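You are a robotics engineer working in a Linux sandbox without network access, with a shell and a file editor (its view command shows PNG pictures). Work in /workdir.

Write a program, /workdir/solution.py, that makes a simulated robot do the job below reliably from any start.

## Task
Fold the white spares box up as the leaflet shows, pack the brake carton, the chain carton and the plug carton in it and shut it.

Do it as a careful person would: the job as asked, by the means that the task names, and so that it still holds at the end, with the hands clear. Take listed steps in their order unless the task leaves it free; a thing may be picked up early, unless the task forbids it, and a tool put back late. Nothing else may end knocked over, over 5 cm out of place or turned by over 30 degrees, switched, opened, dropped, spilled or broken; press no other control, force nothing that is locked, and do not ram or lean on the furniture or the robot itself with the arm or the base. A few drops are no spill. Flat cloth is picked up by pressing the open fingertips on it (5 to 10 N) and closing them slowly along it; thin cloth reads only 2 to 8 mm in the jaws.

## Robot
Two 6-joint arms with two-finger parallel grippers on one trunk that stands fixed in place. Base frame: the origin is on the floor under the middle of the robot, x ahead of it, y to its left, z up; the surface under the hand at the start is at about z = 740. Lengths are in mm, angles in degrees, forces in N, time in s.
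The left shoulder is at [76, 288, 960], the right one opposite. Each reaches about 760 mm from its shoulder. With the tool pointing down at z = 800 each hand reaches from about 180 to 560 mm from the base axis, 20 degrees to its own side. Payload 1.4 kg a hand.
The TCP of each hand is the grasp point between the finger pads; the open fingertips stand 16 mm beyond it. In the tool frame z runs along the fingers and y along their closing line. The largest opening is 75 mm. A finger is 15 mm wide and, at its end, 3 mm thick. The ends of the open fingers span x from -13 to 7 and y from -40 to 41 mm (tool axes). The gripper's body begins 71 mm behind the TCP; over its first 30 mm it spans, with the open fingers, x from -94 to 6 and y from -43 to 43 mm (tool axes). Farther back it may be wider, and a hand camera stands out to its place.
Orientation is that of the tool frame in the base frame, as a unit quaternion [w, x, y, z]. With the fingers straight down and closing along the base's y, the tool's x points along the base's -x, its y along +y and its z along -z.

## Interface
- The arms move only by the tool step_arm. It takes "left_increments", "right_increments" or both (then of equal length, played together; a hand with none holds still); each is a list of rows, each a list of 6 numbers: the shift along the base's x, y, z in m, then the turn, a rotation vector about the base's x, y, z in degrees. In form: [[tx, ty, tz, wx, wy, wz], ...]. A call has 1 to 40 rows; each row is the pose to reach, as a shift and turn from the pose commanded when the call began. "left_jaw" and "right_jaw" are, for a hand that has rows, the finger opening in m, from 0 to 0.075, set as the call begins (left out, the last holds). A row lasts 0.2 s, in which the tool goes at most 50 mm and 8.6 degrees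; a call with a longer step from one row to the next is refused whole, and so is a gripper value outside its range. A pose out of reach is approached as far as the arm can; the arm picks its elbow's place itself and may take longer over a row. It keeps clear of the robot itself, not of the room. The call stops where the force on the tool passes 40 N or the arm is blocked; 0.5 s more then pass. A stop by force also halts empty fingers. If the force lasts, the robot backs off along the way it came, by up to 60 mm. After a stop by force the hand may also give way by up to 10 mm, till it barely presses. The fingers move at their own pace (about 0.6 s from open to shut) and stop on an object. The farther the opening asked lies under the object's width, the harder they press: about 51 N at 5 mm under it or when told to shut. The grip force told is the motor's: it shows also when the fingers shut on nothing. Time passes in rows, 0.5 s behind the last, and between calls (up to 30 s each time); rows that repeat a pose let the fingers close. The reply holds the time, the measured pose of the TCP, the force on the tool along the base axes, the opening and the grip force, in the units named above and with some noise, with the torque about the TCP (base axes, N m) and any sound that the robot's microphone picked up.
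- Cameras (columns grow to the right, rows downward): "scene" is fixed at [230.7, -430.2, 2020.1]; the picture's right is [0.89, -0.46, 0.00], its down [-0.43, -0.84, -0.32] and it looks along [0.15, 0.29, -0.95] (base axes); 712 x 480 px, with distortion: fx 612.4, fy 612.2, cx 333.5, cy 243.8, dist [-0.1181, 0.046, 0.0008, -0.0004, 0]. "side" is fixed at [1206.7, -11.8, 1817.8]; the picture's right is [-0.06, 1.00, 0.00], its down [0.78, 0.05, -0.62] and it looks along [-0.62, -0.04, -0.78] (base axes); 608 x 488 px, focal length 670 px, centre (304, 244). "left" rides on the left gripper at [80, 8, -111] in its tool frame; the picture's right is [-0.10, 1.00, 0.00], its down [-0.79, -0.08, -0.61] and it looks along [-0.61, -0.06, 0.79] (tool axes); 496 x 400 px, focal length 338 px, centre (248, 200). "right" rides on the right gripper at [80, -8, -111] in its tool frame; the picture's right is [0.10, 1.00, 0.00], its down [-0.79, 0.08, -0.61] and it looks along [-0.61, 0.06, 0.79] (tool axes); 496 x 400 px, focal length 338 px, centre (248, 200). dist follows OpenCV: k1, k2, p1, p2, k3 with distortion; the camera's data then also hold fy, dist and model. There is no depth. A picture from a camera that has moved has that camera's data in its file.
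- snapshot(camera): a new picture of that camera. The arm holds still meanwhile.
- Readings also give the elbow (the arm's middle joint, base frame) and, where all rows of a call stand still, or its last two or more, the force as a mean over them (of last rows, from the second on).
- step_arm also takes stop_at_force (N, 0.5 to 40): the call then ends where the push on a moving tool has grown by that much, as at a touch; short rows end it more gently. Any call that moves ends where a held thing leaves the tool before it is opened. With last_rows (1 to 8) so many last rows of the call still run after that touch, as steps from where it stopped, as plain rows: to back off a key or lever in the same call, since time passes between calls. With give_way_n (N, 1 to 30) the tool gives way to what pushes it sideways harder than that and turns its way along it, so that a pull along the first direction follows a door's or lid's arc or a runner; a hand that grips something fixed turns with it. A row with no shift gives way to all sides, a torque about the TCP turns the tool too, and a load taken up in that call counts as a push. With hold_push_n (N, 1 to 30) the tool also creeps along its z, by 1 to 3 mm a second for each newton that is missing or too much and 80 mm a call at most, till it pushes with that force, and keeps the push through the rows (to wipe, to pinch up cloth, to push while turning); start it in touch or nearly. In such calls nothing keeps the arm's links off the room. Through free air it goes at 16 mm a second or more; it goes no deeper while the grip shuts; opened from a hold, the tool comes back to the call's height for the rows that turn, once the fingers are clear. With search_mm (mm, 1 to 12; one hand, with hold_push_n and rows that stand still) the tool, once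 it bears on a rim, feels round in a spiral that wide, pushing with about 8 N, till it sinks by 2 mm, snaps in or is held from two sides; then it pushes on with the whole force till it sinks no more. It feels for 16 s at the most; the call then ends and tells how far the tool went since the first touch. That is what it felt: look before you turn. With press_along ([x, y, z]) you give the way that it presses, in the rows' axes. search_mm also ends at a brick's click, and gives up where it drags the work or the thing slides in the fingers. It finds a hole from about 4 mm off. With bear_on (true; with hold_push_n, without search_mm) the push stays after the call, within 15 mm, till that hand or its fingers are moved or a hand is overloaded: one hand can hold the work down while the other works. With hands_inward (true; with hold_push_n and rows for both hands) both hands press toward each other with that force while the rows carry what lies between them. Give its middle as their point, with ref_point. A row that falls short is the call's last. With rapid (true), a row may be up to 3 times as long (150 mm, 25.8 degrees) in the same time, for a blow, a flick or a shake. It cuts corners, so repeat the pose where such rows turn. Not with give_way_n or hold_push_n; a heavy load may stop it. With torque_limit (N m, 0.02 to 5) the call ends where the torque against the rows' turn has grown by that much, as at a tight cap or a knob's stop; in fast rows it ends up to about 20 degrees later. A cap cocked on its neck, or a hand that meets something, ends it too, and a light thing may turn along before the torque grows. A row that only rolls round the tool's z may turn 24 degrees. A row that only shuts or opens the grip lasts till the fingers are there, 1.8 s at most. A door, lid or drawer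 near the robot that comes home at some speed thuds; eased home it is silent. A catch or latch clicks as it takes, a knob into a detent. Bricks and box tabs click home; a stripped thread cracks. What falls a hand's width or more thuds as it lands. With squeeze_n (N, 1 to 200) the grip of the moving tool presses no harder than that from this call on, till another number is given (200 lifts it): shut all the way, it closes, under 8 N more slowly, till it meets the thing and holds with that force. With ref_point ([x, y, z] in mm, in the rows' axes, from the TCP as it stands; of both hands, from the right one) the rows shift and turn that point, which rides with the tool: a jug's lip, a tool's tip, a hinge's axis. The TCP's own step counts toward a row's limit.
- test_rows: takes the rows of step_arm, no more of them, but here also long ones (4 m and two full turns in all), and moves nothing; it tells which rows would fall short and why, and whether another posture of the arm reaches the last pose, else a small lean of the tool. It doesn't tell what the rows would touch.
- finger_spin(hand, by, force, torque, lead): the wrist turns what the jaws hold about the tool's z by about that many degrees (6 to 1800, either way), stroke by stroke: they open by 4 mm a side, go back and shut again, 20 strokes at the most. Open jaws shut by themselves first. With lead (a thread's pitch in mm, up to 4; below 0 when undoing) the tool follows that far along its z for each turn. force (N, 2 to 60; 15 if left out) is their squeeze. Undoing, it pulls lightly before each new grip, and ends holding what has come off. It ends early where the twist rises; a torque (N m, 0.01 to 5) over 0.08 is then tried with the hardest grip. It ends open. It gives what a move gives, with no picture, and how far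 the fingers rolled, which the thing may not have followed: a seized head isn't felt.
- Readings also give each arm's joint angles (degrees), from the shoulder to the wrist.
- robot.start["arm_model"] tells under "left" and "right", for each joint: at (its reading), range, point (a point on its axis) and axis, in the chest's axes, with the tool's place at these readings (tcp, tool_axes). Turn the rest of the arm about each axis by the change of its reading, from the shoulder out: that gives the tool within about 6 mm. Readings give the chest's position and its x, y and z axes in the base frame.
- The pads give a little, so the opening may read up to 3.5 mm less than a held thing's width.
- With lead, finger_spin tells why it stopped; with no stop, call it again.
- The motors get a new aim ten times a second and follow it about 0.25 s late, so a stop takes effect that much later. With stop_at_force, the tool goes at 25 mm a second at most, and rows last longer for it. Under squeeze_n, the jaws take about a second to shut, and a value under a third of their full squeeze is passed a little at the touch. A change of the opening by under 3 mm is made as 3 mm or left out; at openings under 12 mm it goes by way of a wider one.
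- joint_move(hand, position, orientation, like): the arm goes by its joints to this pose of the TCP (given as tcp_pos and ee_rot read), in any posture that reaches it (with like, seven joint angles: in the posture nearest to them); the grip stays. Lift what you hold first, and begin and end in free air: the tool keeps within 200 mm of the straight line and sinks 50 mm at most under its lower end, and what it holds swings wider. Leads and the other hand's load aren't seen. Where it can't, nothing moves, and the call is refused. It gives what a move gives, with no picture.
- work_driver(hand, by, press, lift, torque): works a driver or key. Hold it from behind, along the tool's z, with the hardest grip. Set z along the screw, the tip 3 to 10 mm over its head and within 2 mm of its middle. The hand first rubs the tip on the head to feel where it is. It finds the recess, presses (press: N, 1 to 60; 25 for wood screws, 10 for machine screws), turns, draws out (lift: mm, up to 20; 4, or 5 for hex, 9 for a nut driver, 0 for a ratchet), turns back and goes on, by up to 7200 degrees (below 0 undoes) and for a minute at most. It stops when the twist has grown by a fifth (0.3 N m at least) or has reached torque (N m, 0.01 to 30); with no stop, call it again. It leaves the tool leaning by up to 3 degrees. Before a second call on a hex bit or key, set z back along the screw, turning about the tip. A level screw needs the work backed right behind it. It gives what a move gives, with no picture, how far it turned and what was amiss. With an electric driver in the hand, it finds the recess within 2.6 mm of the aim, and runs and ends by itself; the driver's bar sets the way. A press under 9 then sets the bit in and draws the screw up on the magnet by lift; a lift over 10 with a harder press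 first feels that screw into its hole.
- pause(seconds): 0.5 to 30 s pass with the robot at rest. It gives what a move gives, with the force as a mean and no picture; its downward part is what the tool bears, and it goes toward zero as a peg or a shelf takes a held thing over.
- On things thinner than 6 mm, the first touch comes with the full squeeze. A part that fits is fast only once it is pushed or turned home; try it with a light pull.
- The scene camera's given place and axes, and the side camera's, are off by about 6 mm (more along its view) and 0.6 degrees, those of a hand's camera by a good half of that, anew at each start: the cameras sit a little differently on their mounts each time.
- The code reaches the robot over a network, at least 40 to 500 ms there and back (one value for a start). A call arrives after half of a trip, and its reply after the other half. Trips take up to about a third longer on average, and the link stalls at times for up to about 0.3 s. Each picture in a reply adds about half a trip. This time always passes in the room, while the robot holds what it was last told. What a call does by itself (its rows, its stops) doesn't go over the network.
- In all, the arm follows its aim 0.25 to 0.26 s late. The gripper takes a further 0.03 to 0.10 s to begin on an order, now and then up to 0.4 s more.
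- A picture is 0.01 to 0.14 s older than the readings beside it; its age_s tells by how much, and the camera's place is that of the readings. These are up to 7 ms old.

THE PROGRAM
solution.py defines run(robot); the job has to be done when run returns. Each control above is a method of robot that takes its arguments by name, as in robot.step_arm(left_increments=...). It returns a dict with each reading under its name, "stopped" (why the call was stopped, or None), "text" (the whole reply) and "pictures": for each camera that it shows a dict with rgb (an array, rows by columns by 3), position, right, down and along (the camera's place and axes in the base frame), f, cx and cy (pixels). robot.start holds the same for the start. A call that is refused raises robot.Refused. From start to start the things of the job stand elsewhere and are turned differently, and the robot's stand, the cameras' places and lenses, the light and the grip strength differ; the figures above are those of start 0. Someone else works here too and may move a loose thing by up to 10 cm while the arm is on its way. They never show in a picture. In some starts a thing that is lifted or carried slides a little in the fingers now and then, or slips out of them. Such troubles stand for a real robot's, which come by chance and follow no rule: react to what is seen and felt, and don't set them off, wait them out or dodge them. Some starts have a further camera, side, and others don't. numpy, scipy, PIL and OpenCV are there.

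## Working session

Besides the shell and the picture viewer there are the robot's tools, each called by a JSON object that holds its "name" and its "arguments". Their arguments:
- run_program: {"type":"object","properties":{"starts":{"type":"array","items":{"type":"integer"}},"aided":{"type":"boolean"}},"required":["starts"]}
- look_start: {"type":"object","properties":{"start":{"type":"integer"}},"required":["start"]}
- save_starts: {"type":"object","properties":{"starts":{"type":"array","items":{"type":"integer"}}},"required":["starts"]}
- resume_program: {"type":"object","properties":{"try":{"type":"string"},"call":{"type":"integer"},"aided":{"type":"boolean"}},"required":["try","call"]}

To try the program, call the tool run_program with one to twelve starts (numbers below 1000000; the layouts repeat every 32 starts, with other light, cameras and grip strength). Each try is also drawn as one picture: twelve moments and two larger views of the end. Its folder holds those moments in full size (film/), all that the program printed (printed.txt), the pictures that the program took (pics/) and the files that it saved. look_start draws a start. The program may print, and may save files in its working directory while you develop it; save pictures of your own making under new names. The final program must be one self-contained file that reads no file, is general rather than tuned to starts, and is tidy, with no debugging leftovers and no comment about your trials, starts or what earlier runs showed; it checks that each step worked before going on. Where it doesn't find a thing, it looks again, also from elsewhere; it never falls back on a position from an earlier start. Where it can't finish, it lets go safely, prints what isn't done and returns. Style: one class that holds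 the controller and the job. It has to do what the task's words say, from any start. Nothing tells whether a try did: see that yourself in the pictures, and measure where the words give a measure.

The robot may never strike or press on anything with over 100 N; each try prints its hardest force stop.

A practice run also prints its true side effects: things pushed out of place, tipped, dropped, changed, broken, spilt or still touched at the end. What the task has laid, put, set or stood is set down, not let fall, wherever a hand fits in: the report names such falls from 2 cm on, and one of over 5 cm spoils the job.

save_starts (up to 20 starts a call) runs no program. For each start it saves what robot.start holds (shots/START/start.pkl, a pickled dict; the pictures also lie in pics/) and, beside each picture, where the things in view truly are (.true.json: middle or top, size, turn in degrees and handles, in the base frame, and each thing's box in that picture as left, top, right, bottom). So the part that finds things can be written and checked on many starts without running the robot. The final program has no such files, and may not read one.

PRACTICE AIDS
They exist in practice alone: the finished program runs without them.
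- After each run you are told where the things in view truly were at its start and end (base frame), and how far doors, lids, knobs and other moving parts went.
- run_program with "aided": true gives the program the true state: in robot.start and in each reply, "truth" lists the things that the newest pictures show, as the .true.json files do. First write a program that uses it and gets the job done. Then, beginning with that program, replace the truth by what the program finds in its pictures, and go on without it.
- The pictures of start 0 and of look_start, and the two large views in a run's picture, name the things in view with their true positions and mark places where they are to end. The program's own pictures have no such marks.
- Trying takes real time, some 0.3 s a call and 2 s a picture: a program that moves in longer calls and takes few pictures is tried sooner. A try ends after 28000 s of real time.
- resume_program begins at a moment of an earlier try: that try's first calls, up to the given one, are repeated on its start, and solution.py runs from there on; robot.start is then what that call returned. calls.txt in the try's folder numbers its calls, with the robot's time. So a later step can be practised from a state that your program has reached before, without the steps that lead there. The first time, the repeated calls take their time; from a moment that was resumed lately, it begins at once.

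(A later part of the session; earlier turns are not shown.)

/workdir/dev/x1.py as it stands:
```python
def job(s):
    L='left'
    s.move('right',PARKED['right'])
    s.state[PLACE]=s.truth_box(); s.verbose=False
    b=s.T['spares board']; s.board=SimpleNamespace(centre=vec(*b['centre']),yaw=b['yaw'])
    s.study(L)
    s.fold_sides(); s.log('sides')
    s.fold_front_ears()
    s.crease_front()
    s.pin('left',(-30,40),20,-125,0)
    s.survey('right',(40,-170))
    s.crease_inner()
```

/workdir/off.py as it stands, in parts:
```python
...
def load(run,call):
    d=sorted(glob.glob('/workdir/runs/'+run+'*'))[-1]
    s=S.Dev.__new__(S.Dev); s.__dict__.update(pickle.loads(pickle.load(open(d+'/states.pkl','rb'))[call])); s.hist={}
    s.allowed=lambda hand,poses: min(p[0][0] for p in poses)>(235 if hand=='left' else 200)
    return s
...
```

```bash
cd /workdir; cat dev/e_job1.py dev/e_job2.py dev/e_job3.py dev/z_dev.py x1.py
```

```text
    def radial(self, hand, place):
        return bearing(place - self.arms[hand].points[0])

    def leaning(self, hand, place, rot, most=50):
        """The pose with the least forward lean about the fingertips at which the hand reaches a place."""
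        tip = place + TIP * rot[:, 2]
        for lean in range(0, most + 1, 5):
            leaned = turn(polar(self.radial(hand, place) - 90), lean) @ rot
            if self.reaches(hand, (tip - TIP * leaned[:, 2], leaned)):
                break
        return tip - TIP * leaned[:, 2], leaned

    def way_over(self, hand, pose, height):
        """Poses that lead a hand to above a pose, with the fingertips no lower than height."""
        def raised(place, rot):
            return self.leaning(hand, place + EZ * max(0.0, TABLE + height + TIP - place[2]), rot)

        way = [raised(*self.aims[hand]), raised(*pose)]
        twists = [wrap(bearing(-rot[:, 0]) - self.radial(hand, place)) for place, rot in way]
        if abs(twists[0] - twists[1]) > 100:
            middle = (way[0][0] + way[1][0]) / 2
            way.insert(1, self.leaning(hand, middle, tool(self.radial(hand, middle) + np.mean(twists))))
        return way

    def travel(self, hand, pose, height=110.0, jaw=None):
        return self.move(hand, *self.way_over(hand, pose, height), pose, jaw=jaw, squeeze_n=200)

    def study(self, hand, spot=(0, 0, 0)):
        """Look at a spot of the box in several postures, to learn the hand's errors."""
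        centre = self.world(spot)
        heading = self.radial(hand, centre)
        for height, back, pitch, roll in ((140, 40, 0, 0), (95, 20, 10, 30), (95, 20, 10, -30), (90, 0, 35, 0)):
            rot = tool(heading, pitch, roll)
            place = centre + height * EZ - back * polar(heading) - TIP * rot[:, 2]
            self.travel(hand, self.leaning(hand, place, rot), height=90, jaw=OPEN)
            self.look(hand)

    def lift_off(self, hand, rise=30.0, **options):
        """Take a pressing hand up into free air, where its readings tell its aim again."""
        place, rot = self.aims[hand]
        self.move(hand, (place + rise * EZ, rot), speed=15, **options)
        self.aims[hand] = self.pose(hand)

    def survey(self, hand, spot=(-60, 0), guesses=({},)):
        """Look at the box from above a spot and, if that fails, from higher up."""
        for rise in (50, 130):
            place = self.world((*spot, self.clear_height() + rise + TIP))
            self.travel(hand, self.leaning(hand, place, tool(self.radial(hand, place))), height=self.clear_height() + 15, jaw=OPEN)
            if self.look(hand, guesses):
                return
            self.disturbed(25, 6)
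            self.doubts = {name: 1.5 * doubt for name, doubt in self.doubts.items()}
        raise Unfinished('the box is lost from sight')

    def check(self, hand, guesses=({},)):
        """Look at the box from where the hand is and, if that fails, from above its middle."""
        if not self.look(hand, guesses):
            self.disturbed(15, 4)
            self.survey(hand, guesses=guesses)

    # ------------------------------------------------------------ the side walls

    def astride(self, name, side, pitch=0.0):
        """Poses of jaws that stand across the crease of a side wall.

        The function returned takes a point (out from the crease, up from the table), the roll of the hand in the sense
        of the fold, and which place between the fingertips (out from their middle) is to be at that point."""
        _, point, outward, _ = PANELS[name]
        outward = vec(*outward, 0)
        upright = tool(bearing(outward) - 90 * side, pitch)

        def pose(out, up, roll=0.0, finger=0.0):
            return self.at(vec(*point, 0) + out * outward + up * EZ, turn(np.cross(outward, EZ), roll) @ upright, side * finger)
        return pose

    def best_astride(self, hand, name, level, furthest):
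        """The way to stand across a crease that rolls furthest from a level roll, and how far that is."""
        choices = []
        for side in (1, -1):
            for pitch in (0, 12, -12, 24, -24):
                pose, reached = self.astride(name, side, pitch), None
                for roll in np.linspace(level, furthest, 6):
                    if not self.reaches(hand, pose(18, 12, roll)):
                        break
                    reached = roll
                if reached is not None:
                    choices.append((abs(reached - level) - 0.2 * abs(pitch), reached, pose))
        if not choices:
            raise Unfinished(f'the {name} is out of reach')
        return max(choices, key=lambda choice: choice[0])[1:]

    def prise_up(self, hand, name):
        """One fingertip pins the floor at the crease, the other takes the wall's edge, and the hand rolls the wall up."""
        roll, pose = self.best_astride(hand, name, -3, 36)
        self.travel(hand, pose(10, 70), height=70, jaw=OPEN)
        self.check(hand)
        span = WALL * np.cos(np.radians(self.angles[name]))
        press = dict(hold_push_n=23, bear_on=True, press_along=DOWN)
        self.move(hand, pose(span / 2, 25, -2.7), pose(span / 2, 6, -2.7), speed=20, jaw=span + 12, squeeze_n=200)
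        self.settle(hand, pose(span / 2, 6, -2.7))
        self.move(hand, pose(span / 2, -8, -2.7), speed=2, stop_at_force=5)
        self.move(hand, rest=1, jaw=span)
        self.move(hand, rest=5, **press)
        self.move(hand, rest=1, jaw=10, squeeze_n=13, **press)
        self.log('squeeze', hand)
        place, rot = self.aims[hand]
        outward = self.blank().rot @ vec(*PANELS[name][2], 0)
        pivot = place + TIP * rot[:, 2] - outward * (self.width(hand) / 2 + 3)

        def rolled(angle):
            swing = turn(np.cross(outward, EZ), angle)
            return pivot + swing @ (place - pivot) - (3 + 0.2 * angle) * outward, swing @ rot

        self.move(hand, *map(rolled, np.linspace(0, roll + 3, 6)), speed=6, spin=3, **press)
        self.call('pause', seconds=1.5)
        self.log(f'roll {roll:.0f}', hand)
        self.lift_off(hand, 40, jaw=self.width(hand) + 12, squeeze_n=200)
        self.move(hand, pose(0, 90), jaw=OPEN)
        before = self.angles[name]
        self.expect(10, {name: before + 12})
        self.disturbed(10, 4)
        self.check(hand, ({}, {name: before}))

    def pinch(self, hand, name, pose, roll):
        """Take a raised side wall by its faces; the hand's roll sets the wall at 90 degrees plus roll."""
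        wall, across, fingers = (polar(angle)[:2] for angle in (self.angles[name], roll, 90 + roll))
        skew = 24 * wall @ across
        jaw = abs(skew) + 19
        middle = 24 * wall + (0, CARD / 2) + skew / 2 * across
        middle = middle + fingers * max(0.0, 4 - middle[1] + jaw / 2 * abs(across[1])) / fingers[1]
        self.travel(hand, pose(*middle + 60 * fingers, roll), height=self.clear_height(), jaw=jaw)
        self.move(hand, pose(*middle + 28 * fingers, roll))
        self.settle(hand, pose(*middle + 28 * fingers, roll), within=1.5)
        self.move(hand, pose(*middle, roll), speed=10)
        self.move(hand, rest=1, jaw=0, squeeze_n=200)
        self.log('pinched', hand)
        self.disturbed(3, 2)
        return 0.2 < self.width(hand) < 7

    @staticmethod
    def wall_grip(roll):
        """Where the fingertips hold a side wall (out from its crease, up from the table)."""
        return 22 * polar(90 + roll)[:2] + (0, CARD / 2 - 1)

    def swing_wall(self, hand, pose, start, end):
        self.move(hand, *(pose(*self.wall_grip(roll), roll) for roll in np.linspace(start, end, 6)), spin=6)

    def release_wall(self, hand, name, pose, roll, angle):
        self.move(hand, rest=1, jaw=44, squeeze_n=200)
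        self.move(hand, pose(*self.wall_grip(roll) + 40 * polar(90 + roll)[:2], roll), pose(0, 100), jaw=44)
        self.move(hand, rest=1, jaw=OPEN)
        self.expect(12, {name: angle})
        self.disturbed(6, 3)
        self.check(hand, ({}, {name: angle - 25}))

    def bend_wall(self, name):
        """Pinch a raised side wall and bend it far over, so that it springs back to square."""
        start, pose = float(np.clip(self.angles[name] - 70, -32, 0)), self.astride(name, -PANELS[name][2][0])
        held = self.pinch('left', name, pose, start)
        if held:
            self.swing_wall('left', pose, start, 62)
            self.call('pause', seconds=2)
            self.settle('left', pose(*self.wall_grip(62), 62), within=2, tries=1)
            self.call('pause', seconds=4)
            self.log(f'over {start:.0f}', 'left')
            self.swing_wall('left', pose, 62, 0)
            self.expect(10, {ear: -12 for ear in CREASES if PANELS[ear][0] == name})
        self.release_wall('left', name, pose, 0 if held else start, 87 if held else self.angles[name])

    # ------------------------------------------------------------ moving the box

    def clearance(self, points, place, far):
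        """How far the box at a place (x, y, yaw) keeps from the board and from the borders of the free table."""
        points = vec(*place[:2], 0) + points @ turn(EZ, place[2]).T
        on_board = np.abs((points - self.board.centre) @ turn(EZ, self.board.yaw))[:, :2] - BOARD / 2
        return min(on_board.max(1).min(), far - points[:, 0].max(), points[:, 0].min() - 125, 640 - points[:, 1].max())

    def free_place(self, x, y, yaw):
        """The place nearest to the given one, further to the left, that is clear of the board."""
        points = card_points(self.angles)
        return next((vec(x, y + extra, yaw) for extra in range(0, 160, 5) if self.clearance(points, (x, y + extra, yaw), 2000) > 18),
                    vec(x, y + 160, yaw))

    def way_to(self, goal):
        """Places that lead the box to a goal over the free table."""
        points, start = card_points(self.angles), self.state[PLACE].copy()
        far = max(FAR + 20, (start[0] + (points @ turn(EZ, start[2]).T)[:, 0]).max() + 15)
        first = self.clearance(points, start, far)

        def through(*stops):
            stops = [start, *stops, goal]
            return np.vstack([np.linspace(a, b, 2 + int(np.abs((b - a) * (0.04, 0.04, 0.15)).max()))[1:] for a, b in zip(stops, stops[1:])])

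        def cost(way):
            tight = min(self.clearance(points, place, far) for place in way)
            return 50 * max(0.0, min(first, 15) - tight) + np.linalg.norm(np.diff(np.vstack([start, way])[:, :2], axis=0), axis=1).sum()

        ways = [through()]
        for x in (310, 350, 390, 430):
            for y in (170, 230, 290):
                ways += [through(vec(x, y, start[2])), through(vec(x, y, start[2]), vec(x, y, goal[2]))]
        return min(ways, key=cost)

    def slide(self, hand, pose, roll, way):
        """Slide the box along places, held by a side wall."""
        poses = [pose(*self.wall_grip(roll), roll) for self.state[PLACE] in way]
        self.move(hand, *poses, speed=20, spin=5)
        self.settle(hand, poses[-1], within=3, tries=2)
        self.log(f'carried {self.state[PLACE]}', hand)

    def carry(self, hand, goal):
        """Take the box by a raised side wall and slide it to a goal (x, y, yaw), with new grips as the wrist needs them."""
        for _ in range(4):
            if np.abs((self.state[PLACE] - goal) / (15, 15, 6)).max() < 1:
                return
            way, start, choices = self.way_to(goal), self.state[PLACE].copy(), []
            for name in SIDES:
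                roll = float(np.clip(self.angles[name] - 70, -32, -8))
                for side, pitch in ((side, pitch) for side in (1, -1) for pitch in (0, 20, -20) if self.angles[name] > 18):
                    pose = self.astride(name, side, pitch)
                    if not self.reaches(hand, pose(*self.wall_grip(roll), roll)):
                        continue
                    poses = []
                    for self.state[PLACE] in way:
                        poses.append(pose(*self.wall_grip(-8), -8))
                        if not self.reaches(hand, poses[-1]) or poses[-1][0][0] < NEAR:
                            poses.pop()
                            break
                    self.state[PLACE] = start
                    choices.append((len(poses) - abs(pitch) / 30, name, pose, roll, poses))
            _, name, pose, roll, poses = max(choices, key=lambda choice: choice[0], default=(0, 0, 0, 0, []))
            if not poses:
                raise Unfinished('the box cannot be moved to where both hands reach it')
            if self.pinch(hand, name, pose, roll):
                self.swing_wall(hand, pose, roll, -8)
                roll = -8
                self.slide(hand, pose, roll, way[:len(poses)])
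            self.release_wall(hand, name, pose, roll, max(self.angles[name], 40))

    def clear_height(self):
        """A height at which the fingertips pass over the box."""
        return 30 + card_points(self.angles)[:, 2].max()

    def raise_side(self, name):
        for _ in range(9):
            if self.angles[name] > 27:
                return
            self.prise_up('left', name)
        raise Unfinished(f'the {name} does not come up')

    def fold_sides(self):
        self.raise_side('left side')
        self.carry('left', self.free_place(350, 255, -78))
        for name in SIDES:
            self.raise_side(name)
            for _ in range(3):
                if self.angles[name] < 83:
                    self.bend_wall(name)

    # ------------------------------------------------------------ one hand pins the card

    def park(self, hand):
        self.travel(hand, PARKED[hand], height=self.clear_height() + 30)

    def press(self, hand, force, rows):
        """Build up a force (base axes) on what the fingertips touch, and keep it."""
        way = unit(give(self.arms[hand], self.joints(hand), force))
        self.move(hand, rest=rows, hold_push_n=float(force @ way), bear_on=True, press_along=way.tolist())

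    def pin(self, hand, spot, lean, toward, twist, force=15):
        """Press a spot of the card on the table with the shut fingertips, and keep it pressed.

        The fingers lean toward, and the hand is twisted to, bearings that count from the arm's own."""
        tip = self.world((*spot, CARD))
        radial = self.radial(hand, tip)
        rot = turn(polar(radial + toward - 90), lean) @ tool(radial + twist)
        place = tip - TIP * rot[:, 2]
        self.travel(hand, (place + (self.clear_height() - CARD) * EZ, rot), height=self.clear_height() + 20, jaw=0)
        self.settle(hand, self.aims[hand], within=3, tries=1)
        self.move(hand, (place + 12 * EZ, rot), speed=20)
        self.move(hand, (place - 20 * EZ, rot), speed=4, stop_at_force=6)
        self.press(hand, -force * EZ, 8)
        self.log('pinned', hand)
        self.disturbed(8, 2)

    def unpin(self, hand):
        self.lift_off(hand, 35)
        self.disturbed(6, 2)
        self.park(hand)

    # ------------------------------------------------------------ the ears

    def ear_pose(self, name, facing, angle, rise=0.0):
        """The pose in which the left hand's shut fingers stand behind an ear that is folded to an angle."""
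        _, point, outward, _ = PANELS[name]
        rot, shift = panel_frames({**self.angles, name: angle})[name]
        touch = self.world(rot @ vec(np.sign(OUTLINES[name][0, 0]) * 143, point[1] + 36 * outward[1], -10.5) + shift) + rise * EZ
        radial = self.radial('left', touch)
        along, square = (bearing(self.blank().rot @ panel_frames({**self.angles, name: a})[name][0] @ vec(*outward, 0)) for a in (angle, 90))
        twist = wrap(square + 90 - 90 * facing - radial) + wrap(along - square)
        _, axes = self.leaning('left', touch, tool(radial + np.clip(twist, -80, 80)))
        return touch + (21 - TIP) * axes[:, 2], axes

    def fold_ear(self, name, facing, view):
        """Sweep an ear round far past square, so that it stays folded; the right hand holds the box."""
        def behind(angle, rise=0.0):
            return self.ear_pose(name, facing, angle, rise)

        start, wall = self.angles[name] - 18, PANELS[name][0]
        self.survey('left', view)
        self.travel('left', behind(start, 40), height=90, jaw=0)
        self.settle('left', behind(start, 40), within=2, tries=2)
        self.move('left', *map(behind, np.linspace(start, 143, 11)), speed=15)
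        self.settle('left', behind(143), within=2, tries=1)
        self.call('pause', seconds=4)
        self.log('ear over', 'left', 'right')
        self.move('left', behind(120), behind(100), behind(80, 10), behind(70, 75), speed=20)
        self.expect(12, {name: 75})
        self.expect(5, {wall: self.angles[wall]})
        self.disturbed(6, 2)
        self.survey('left', view, ({}, {name: 45}))
        self.log('ear done')

    def fold_front_ears(self):
        self.carry('left', self.free_place(400, 258, -25))
        self.park('left')
        self.study('right', (60, -90, 0))
        for name, facing, hold in (('left front ear', 1, ((50, -155), 30, 45, -5)), ('right front ear', -1, ((-50, -155), 28, 0, 50))):
            self.park('left')
            self.pin('right', *hold)
            self.fold_ear(name, facing, (-60, -40))
            self.park('left')
            self.unpin('right')

    # ------------------------------------------------------------ the front wall

    def card(self, name, point, **angles):
        """Where a point of a panel (flat place, height over its mid-plane) is in the box frame."""
        rot, shift = panel_frames({**self.angles, **angles})[name]
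        return rot @ vec(*point) + shift

    def swung(self, pose, point, axis, angle):
        """A pose turned about a line of the box frame."""
        pivot, swing = self.world(point), turn(self.blank().rot @ axis, angle)
        return pivot + swing @ (pose[0] - pivot), swing @ pose[1]

    def crease_front(self):
        """Take the box by its right wall and tip it forward, so that the table bends the front wall up."""
        pose, roll = self.astride('right side', 1), self.angles['right side'] - 90
        if self.pinch('left', 'right side', pose, roll):
            self.slide('left', pose, roll, self.way_to(vec(405, 255, -38)))
            way = [self.swung(pose(*self.wall_grip(roll), roll), (0, -76.5, 1), EX, angle) for angle in range(0, 57, 4)]
            while len(way) > 1 and not self.allowed('left', way):
                way.pop()
            self.move('left', *way, spin=5)
            self.settle('left', way[-1], within=2, tries=1)
            self.call('pause', seconds=4)
            self.log(f'tipped {4 * len(way) - 4}', 'left')
            self.move('left', *way[::-1], spin=5)
            self.log('back', 'left')
            self.expect(15, {'front': 20})
            self.slide('left', pose, roll, self.way_to(self.free_place(380, 200, -40)))
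        self.release_wall('left', 'right side', pose, roll, self.angles['right side'])
        self.survey('left', (-60, -110), ({}, {'front': 5}))
        self.log('front')

    def front_pose(self, y, z, roll, finger):
        """The right hand across the front wall, with a place between its fingertips at (y, z)."""
        return self.at((30, y, z), tool(0, 0, roll), finger)

    def crease_inner(self):
        """Pinch the inner wall and bend it up while the front wall stays low."""
        def grip(front, bend, roll=None, back=0.0):
            roll = 90 - front - bend if roll is None else roll
            _, y, z = self.card('inner', (0, -148, 0), front=front, top=0.1 * bend, inner=0.9 * bend)
            return self.front_pose(*(y, z) + back * polar(90 + roll)[:2], roll, 0)

        front = self.angles['front']
        self.travel('right', grip(front, 0, 40, 45), height=self.clear_height(), jaw=46)
        self.settle('right', grip(front, 0, 40, 45), within=2)
        self.move('right', grip(front, 0, 40), speed=10)
        self.move('right', rest=1, jaw=0)
        self.log('pinched', 'right')
        way = [grip(*angles) for angles in np.linspace((front, 50 - front), (8, 90), 9)]
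        self.move('right', *way, spin=5)
        self.settle('right', way[-1], within=2, tries=1)
        self.call('pause', seconds=4)
        self.log('held', 'right')
        self.move('right', *way[:4:-1], spin=5)
        self.move('right', rest=1, jaw=40)
        place, rot = self.aims['right']
        self.move('right', (place - 70 * rot[:, 2], rot))
        self.aims['right'] = self.pose('right')
        self.expect(8, {'front': 18, 'inner': 44})
        self.survey('right', (40, -170), ({}, {'inner': 0}))
        self.log('inner')

    def report(self, hand, view, fit):
        pass


import pickle,base64,traceback
RESUME=None
np.set_printoptions(precision=1,suppress=True,linewidth=200)
SH={'left front ear':'lfe','right front ear':'rfe','left back ear':'lbe','right back ear':'rbe','left side':'ls','right side':'rs','front wall':'fw','wall top':'wt','inner wall':'iw','back wall':'bw','lid':'lid','left lid wing':'lw','right lid wing':'rw','lid flap':'flap'}
MY={'lfe':'left front ear','rfe':'right front ear','lbe':'left back ear','rbe':'right back ear','ls':'left side','rs':'right side','fw':'front','wt':'top','iw':'inner','bw':'back','lid':'lid','lw':'left wing','rw':'right wing','flap':'flap'}
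def overlay(view,blank):
    im=view.rgb[...,::-1].astype(np.uint8).copy(); im[view.blind>0]//=2
    for u,v in card_edges(view)[0]: im[int(round(v))%im.shape[0],int(round(u))%im.shape[1]]=(0,200,0)
    if blank is not None:
        for u,v in visible_rims(view,blank)[2]: cv2.circle(im,(int(round(u)),int(round(v))),1,(0,0,255),-1)
    return im
class Dev(BoxFolder):
    verbose=True
    def __init__(s,robot):
        s.T={}; s.ang={}; s.shown={}; s.n=0; s.calls=0; s.hist={}; s.note(robot.start)
        if RESUME is None: super().__init__(robot)
        else:
            s.__dict__.update(pickle.loads(base64.b64decode(RESUME))); s.robot=robot; s.reply={**s.reply,**robot.start}; s.note(robot.start)
    def keep(s):
        s.hist[s.calls]=pickle.dumps({k:(v if k!='reply' else {a:b for a,b in v.items() if a not in('pictures','truth')}) for k,v in s.__dict__.items() if k not in('robot','hist')})
    def finish(s):
        s.keep(); pickle.dump(s.hist,open('states.pkl','wb'))
    def note(s,r):
        for t in r.get('truth',[]) or []:
            s.T[t['name']]=t; n=t['name'].replace('white spares box ','')
            if n in SH: s.ang[SH[n]]=t['now']
    def call(s,control,**a):
        s.keep(); r=super().call(control,**a); s.note(r); s.calls+=1
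        x=[l for l in r['text'].split('\n') if l and not l.startswith(('clock','left_','right_','chest','left joints','right joints','truth','stops so far'))]
        if x and control not in('snapshot','test_rows'): print(f'   #{s.calls}',' | '.join(l.replace('the force on the tool changed by as much as was asked','touch').replace("; the commanded pose now lies on the row's line, as far along as the tool got",'').replace('out of reach, approached as far as the arm can','SHORT')[:120] for l in x))
        return r
    def truth_box(s):
        b=s.T['white spares box']; return vec(*b['centre'][:2],b['yaw'])
    def changed(s):
        o=' '.join(f'{k}={v:.0f}' for k,v in s.ang.items() if abs(v-s.shown.get(k,0))>0.9)
        for k,v in s.ang.items():
            if abs(v-s.shown.get(k,0))>0.9: s.shown[k]=v
        if 'white spares box' in s.T:
            b=(*s.truth_box().astype(int).tolist(),s.T['white spares box']['tilt'])
            if b!=s.shown.get('box'): s.shown['box']=b; o+=f' box{b}'
        return o
    def log(s,tag,*hands,finger=0):
        o=f"[{s.reply['clock']:.0f} #{s.calls}] {tag}:"
        for h in hands: o+=f" {h[0]} tip{s.tip(h,finger if h==hands[0] else 0)} F{(s.force(h)@s.blank().rot).round().astype(int)} w{s.width(h):.0f}"
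        print(o,s.changed())
    def report(s,hand,view,fit):
        s.n+=1; s.last=(fit.found,round(fit.share,2)) if fit else None; pickle.dump((view.rgb.astype(np.uint8),{k:v for k,v in view.__dict__.items() if k!='rgb'},s.state.copy(),dict(s.angles),dict(s.doubts),dict(s.ang)),open(f'view{s.calls:03d}.pkl','wb')); cv2.imwrite(f'look{s.calls:03d}.png',cv2.rotate(overlay(view,fit and fit.blank),cv2.ROTATE_180))
    def look(s,hand,guesses=({},)):
        before=s.state[PLACE].copy(); a0=dict(s.angles); fit=super().look(hand,guesses)
        if fit is None: print(f'   #{s.calls} look {hand[0]} FAILED',s.last); return fit
        if s.verbose: print(f'   #{s.calls} look {hand[0]} {fit.found}/{fit.share:.2f} moved{s.state[PLACE]-before}',' '.join(f"{k}={s.angles[m]:.0f}±{s.doubts[m]:.0f}({s.ang.get(k,-1):.0f})" for k,m in MY.items() if abs(s.angles[m]-a0[m])>3 or abs(s.angles[m]-s.ang.get(k,s.angles[m]))>4))
        return fit
def run(robot):
    s=Dev(robot)
    try: job(s)
    except Exception: print(traceback.format_exc()[-900:])
    s.finish()cat: x1.py: No such file or directory
```

```bash
cd /workdir; cat mk.sh; echo ---; cat dev/x1.py; echo ---; cat dev/x2.py; echo ---; cat runs/051_start4/printed.txt | cut -c1-230; ls
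```

```text
#!/bin/bash
# ./mk.sh xN.py [RUN CALL] -> solution.py (dev build, optionally with the state after that call)
cd /workdir/dev; cat a_geo.py b_pic.py c_arm.py d_core.py e_job*.py z_dev.py $1 > ../solution.py
if [ -n "$2" ]; then python3 - "$2" "$3" >> ../solution.py <<'P'
import sys,glob,pickle,base64
d=sorted(glob.glob('/workdir/runs/'+sys.argv[1]+'*'))[-1]
print('RESUME=%r'%base64.b64encode(pickle.load(open(d+'/states.pkl','rb'))[int(sys.argv[2])]))
P
fi
python3 -m py_compile ../solution.py
---
def job(s):
    L='left'
    s.move('right',PARKED['right'])
    s.state[PLACE]=s.truth_box(); s.verbose=False
    b=s.T['spares board']; s.board=SimpleNamespace(centre=vec(*b['centre']),yaw=b['yaw'])
    s.study(L)
    s.fold_sides(); s.log('sides')
    s.fold_front_ears()
    s.crease_front()
    s.pin('left',(-30,40),20,-125,0)
    s.survey('right',(40,-170))
    s.crease_inner()
---
def job(s):
    R='right'; pose=s.front_pose
    s.expect(8,{'front':52,'inner':90})
    s.aims[R]=s.pose(R)
    def on(fw,back=0):
        _,y,z=s.card('front',(0,-116.5,-1.5-back-max(0,50-fw)*0.22),front=fw)
        return pose(y,z,38,-35)
    s.travel(R,pose(-150,60,38,-35),height=s.clear_height(),jaw=70)
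    s.settle(R,on(52,5),within=2)
    s.steer(R,[on(62),on(68)])
    w=27; f=w/2
    s.steer(R,[pose(-95,39,38,-20),pose(-95,38,34,-f)],[40,w])
    way=unit(give(s.arms[R],s.joints(R),-EZ))
    P=dict(hold_push_n=float(-12*way[2]),bear_on=True,press_along=way.tolist())
    s.move(R,rest=8,**P); s.log('pressed',R,finger=-f)
    for k in range(4):
        p,r=s.aims[R]; s.move(R,(p+s.blank().rot@vec(0,4,0),r),speed=1.5,rest=2,**P); s.log('on',R,finger=-f)
---
   #13 stopped in row 2 (left hand): touch
[24 #16] squeeze: l tip[-127.3   -1.3    0.4] F[-3  3 21] w27  box(410, 186, -98, 0)
[30 #18] roll 36: l tip[-119.6   -2.1    4.3] F[ 8  2 22] w10 
   #26 stopped in row 4 (left hand): touch
[47 #29] squeeze: l tip[-120.7   -3.    -1.1] F[ 0  3 22] w47  box(409, 183, -98, 0)
[52 #31] roll 36: l tip[-114.5   -2.1   16.3] F[ 3  0 22] w44 ls=44
   #41 stopped in row 6 (left hand): touch
[66 #44] squeeze: l tip[-119.9   -1.1   -1.1] F[-1  1 24] w44 ls=19 box(408, 182, -98, 0)
[72 #46] roll 36: l tip[-114.4   -0.7   15.8] F[ 5 -1 22] w42 ls=65 box(407, 183, -99, 0)
[82 #55] pinched: l tip[-111.6   -1.2   21.7] F[ 1 -5  8] w2 ls=54 box(408, 180, -97, 0)
[88 #59] carried [350. 255. -78.]: l tip[-90.6  -1.9  24.5] F[ 6  6 20] w2 ls=78 box(354, 233, -78, 0)
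[98 #70] pinched: l tip[-109.9    1.4   21.3] F[-1  2  6] w2 ls=58 box(355, 232, -77, 0)
[111 #74] over -28: l tip[-78.3  -0.8  14.3] F[2 1 7] w2 lfe=-42 ls=152 lbe=-42 box(349, 237, -78, 0)
   #85 stopped in row 3 (left hand): touch
[133 #88] squeeze: l tip[120.   -1.9  -1.3] F[ 1  2 23] w47 lfe=-20 ls=89 lbe=-20 box(346, 243, -78, 0)
[138 #90] roll 36: l tip[115.2   0.2  15.3] F[-8  0 24] w44 rs=44 box(346, 242, -78, 0)
   #100 stopped in row 4 (left hand): touch
[152 #103] squeeze: l tip[116.5  -1.2  -1.1] F[ 3  2 22] w44 rs=19 box(345, 247, -79, 0)
[157 #105] roll 36: l tip[113.    0.2  14.7] F[-7  0 23] w42 rs=66 box(343, 245, -78, 0)
   #109 left hand SHORT: row 7 (row 7: joint 4 at its end (1 is at the shoulder); short by 9.0 mm and 5.0 degrees)
   #110 left hand SHORT: row 1 (row 1: joint 4 at its end (1 is at the shoulder); short by 9.0 mm and 2.0 degrees)
   #112 left hand SHORT: row 1 (row 1: joint 4 at its end (1 is at the shoulder); short by 3.0 mm and 1.0 degrees)
[168 #115] pinched: l tip[110.5  -4.1  19.6] F[2 1 4] w2 rs=55 box(342, 248, -78, 0)
[180 #118] over -32: l tip[76.3 -0.7 11.1] F[ 1 -1  5] w2 rfe=-38 rs=150 rbe=-38 box(342, 249, -77, 0)
[187 #123] sides: rfe=-18 rs=88 rbe=-18 box(342, 248, -77, 0)
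[194 #128] pinched: l tip[-96.2   0.   27.4] F[-1  1  3] w2 ls=82 box(345, 243, -77, 0)
[201 #132] carried [400. 258. -25.]: l tip[-94.5   0.5  23.7] F[ 1  2 23] w2 ls=79 box(413, 246, -26, 0)
   #150 stopped in row 3 (right hand): touch
[227 #151] pinned: r tip[  46.1 -162.     2.9] F[ 3  3 13] w0 lfe=-19 ls=76 box(406, 248, -27, 0)
   #154 left hand SHORT: row 14 (row 14: the arm would meet the robot's body; short by 29.0 mm and 0.0 degrees)
[246 #159] ear over: l tip[-80.2 -50.7  33.5] F[1 0 2] w0 r tip[  41.1 -164.3    2. ] F[ 3 -1 17] w0 lfe=145 ls=82
[252 #162] ear done: lfe=84 ls=80
   #170 stopped in row 4 (right hand): touch
[272 #171] pinned: r tip[ -48.9 -155.7   10.9] F[-1 -1 14] w0  box(405, 244, -27, 0)
[289 #177] ear over: l tip[ 71.3 -51.2  29.9] F[-4 -1  2] w0 r tip[ -51.1 -150.4   10.4] F[-1 -1 14] w0 rfe=116 rs=76 box(393, 261, -20, 0)
[294 #180] ear done: rfe=66 rs=80
[314 #190] pinched: l tip[96.8 -0.  26.4] F[-5 -1  1] w2 rs=84 box(391, 246, -20, 0)
[318 #193] carried [405. 255. -38.]: l tip[101.6   3.2  25. ] F[-1  0 14] w2 rs=86 box(401, 238, -36, 0)
[327 #197] tipped 56: l tip[ 93.4 -50.5  79. ] F[-5  0  9] w2 fw=39 rfe=77 wt=1 rs=82 bw=-1 box(372, 220, -39, 39)
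[330 #198] back: l tip[94.4  7.5 23. ] F[ 0 -6 20] w2 fw=16 rfe=66 rs=84 ls=81 bw=0 rbe=-17 box(393, 242, -34, 0)
[333 #201] carried [380. 215. -40.]: l tip[96.3  7.1 23.5] F[-4  4 16] w2  box(375, 209, -38, 0)
[340 #207] front: 
   #211 stopped in row 6 (left hand): touch
[349 #212] pinned: l tip[-29.8  39.    3.2] F[-2 -1 14] w0 
   #217 stopped in row 5 (right hand): the force on the tool passed its limit at 46 N (the readings are from after the stop); th
[361 #218] pinched: r tip[  28.8 -146.1   35.4] F[ 1 -2  2] w2 fw=7 wt=17 iw=25 lfe=83 box(374, 209, -39, 0)
[371 #221] held: r tip[  28.9 -131.5   28.3] F[-1 -8  3] w2 fw=15 iw=67 box(374, 211, -39, 0)
[378 #226] inner: wt=6 iw=38
__pycache__
blank_med.npy
dev
kin.py
lay.py
lib0.py
looks.py
mk.sh
mont.py
off.py
ortho.py
pics
pr.sh
runs
shots
solution.py
start0
t1.py
t2.py
t3.py
t4.py
tr.py
vw.py
```

```bash
cd /workdir; cat > /tmp/q.py <<'E'
import sys,glob,pickle,numpy as np
sys.path.insert(0,'/workdir'); np.set_printoptions(precision=1,suppress=True,linewidth=200)
from types import SimpleNamespace
for run,calls in (('051',(138,140,142,144,146,215,226)),('038',(315,)),('034',(261,))):
    h=pickle.load(open(glob.glob(f'runs/{run}*')[0]+'/states.pkl','rb'))
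    for c in calls:
        s=pickle.loads(h[c])
        print(run,c,'R',s['state'][14:28],'sd',np.sqrt(np.diag(s['covariance']))[25:28])
    print(' L',s['state'][:14]); print(' mountsR',np.array(s['mounts']['right']).tolist().__repr__()[:0],np.array(s['mounts']['right']).ravel()); print(' mountsL',np.array(s['mounts']['left']).ravel())
E
python3 /tmp/q.py; cat off.py | head -50
```

```text
051 138 R [0. 0. 0. 0. 0. 0. 0. 0. 0. 0. 0. 0. 0. 0.] sd [8. 8. 8.]
051 140 R [ 0.1  0.   0.   1.5  1.5 -2.8  0.1  0.1  0.1  0.   0.  -1.7  1.1  0.8] sd [6.  5.6 6.6]
051 142 R [ 0.5  0.   0.  -0.4  2.4 -1.3  0.4 -0.1 -0.6 -0.3 -0.1 -0.6  0.1 16.1] sd [5.8 5.6 3.2]
051 144 R [ 0.5  0.   0.1 -0.6  2.7 -1.5  0.3  0.1 -0.8 -0.2 -0.4 -1.5  0.1 16.5] sd [5.8 5.6 2.6]
051 146 R [ 0.5  0.1 -0.1  1.4  2.8 -1.6  0.3 -0.2 -0.3 -0.3 -0.3 -0.2  0.5 14.2] sd [5.8 5.5 2.1]
051 215 R [ 0.6  0.1 -0.1  1.5  2.7 -1.6  0.3 -0.3 -0.1 -0.4 -0.4  0.7  0.9 13.2] sd [5.7 5.5 1.6]
051 226 R [ 0.6  0.1 -0.   1.9  2.7 -1.5  0.3 -0.3 -0.2 -0.4 -0.4  0.5  0.4 11.5] sd [5.7 5.5 1.4]
 L [ 0.6 -0.2 -0.1 -4.6  1.4 -4.6 -0.   0.   0.1  0.2 -0.2  0.1 -2.8  0. ]
 mountsR  [-0.5 -1.2 -0.4  1.3 -0.7  1.1 -1.1 -1.3 -0.2 -0.5 -1.  -0.8 -0.4 -0.9 -0.4]
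 mountsL [-5.2  0.2  4.8 -4.8 -0.3  4.4 -5.3  1.1  4.9 -4.3  0.3  5.1 -4.5  0.3  4.9 -4.7  0.4  5.4 -4.8  0.5  4.7 -4.8  0.3  4.3 -4.7  0.1  4.9]
038 315 R [ 0.3  0.1 -0.   3.7  2.  -2.3  0.  -0.1  0.3  0.6  0.5 -1.1  0.4  0.9] sd [5.6 5.4 1.4]
 L [ 0.3 -0.3 -0.2 -4.8  1.2 -4.8  0.   0.1  0.2  0.4 -0.1  1.3 -2.6 -0.3]
 mountsR  [-0.6 -0.9 -0.5 -0.3 -0.2 -0.5 -0.6 -1.6 -0.2 -0.7 -0.9 -0.  -1.2 -1.   0.2]
 mountsL [-5.1  0.3  4.6 -4.9 -0.5  4.9 -5.1  0.9  5.4 -4.   0.3  4.3 -5.1  0.2  5.1 -5.   0.2  4.9 -5.1  0.   4.8 -5.4  0.3  5.6 -4.8  0.4  5.1]
034 261 R [ 0.3  0.1 -0.1  3.5  2.  -2.4  0.1 -0.1  0.4  0.6  0.5 -1.1  0.4  1.9] sd [5.7 5.4 1.9]
 L [ 0.3 -0.1 -0.  -4.9  1.2 -4.9 -0.   0.1  0.1  0.4 -0.1  1.4 -2.7 -0.3]
 mountsR  [-0.6 -0.9 -0.5 -0.3 -0.2 -0.5 -0.6 -1.6 -0.2 -0.7 -0.9 -0. ]
 mountsL [-5.1  0.3  4.6 -4.9 -0.5  4.9 -5.1  0.9  5.4 -4.   0.3  4.3 -5.1  0.2  5.1 -5.   0.2  4.9 -5.1  0.   4.8 -5.4  0.3  5.6 -4.8  0.4  5.1]
import pickle,sys,glob,numpy as np
sys.path.insert(0,'/workdir'); import solution as S
from solution import *
def load(run,call):
    d=sorted(glob.glob('/workdir/runs/'+run+'*'))[-1]
    s=S.Dev.__new__(S.Dev); s.__dict__.update(pickle.loads(pickle.load(open(d+'/states.pkl','rb'))[call])); s.hist={}
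    s.allowed=lambda hand,poses: min(p[0][0] for p in poses)>(235 if hand=='left' else 200)
    return s
def show(s,hand,pose):
    p,r=pose; b=s.blank(); rad=s.radial(hand,p)
    return f"{hand[0]} tip{((p+16*r[:,2]-b.origin)@b.rot).round()} lean {np.degrees(np.arccos(min(1,-r[2,2]))):.0f} to {wrap(bearing(r[:,2])-rad):.0f} twist {wrap(bearing(-r[:,0])-rad):.0f}"
exec(open('/workdir/dev/solver.py').read())
def balls(s,hand,poses): return np.vstack([arm_balls(s.arms[hand],p,inverse(s.arms[hand],p)[0]) for p in poses])
```

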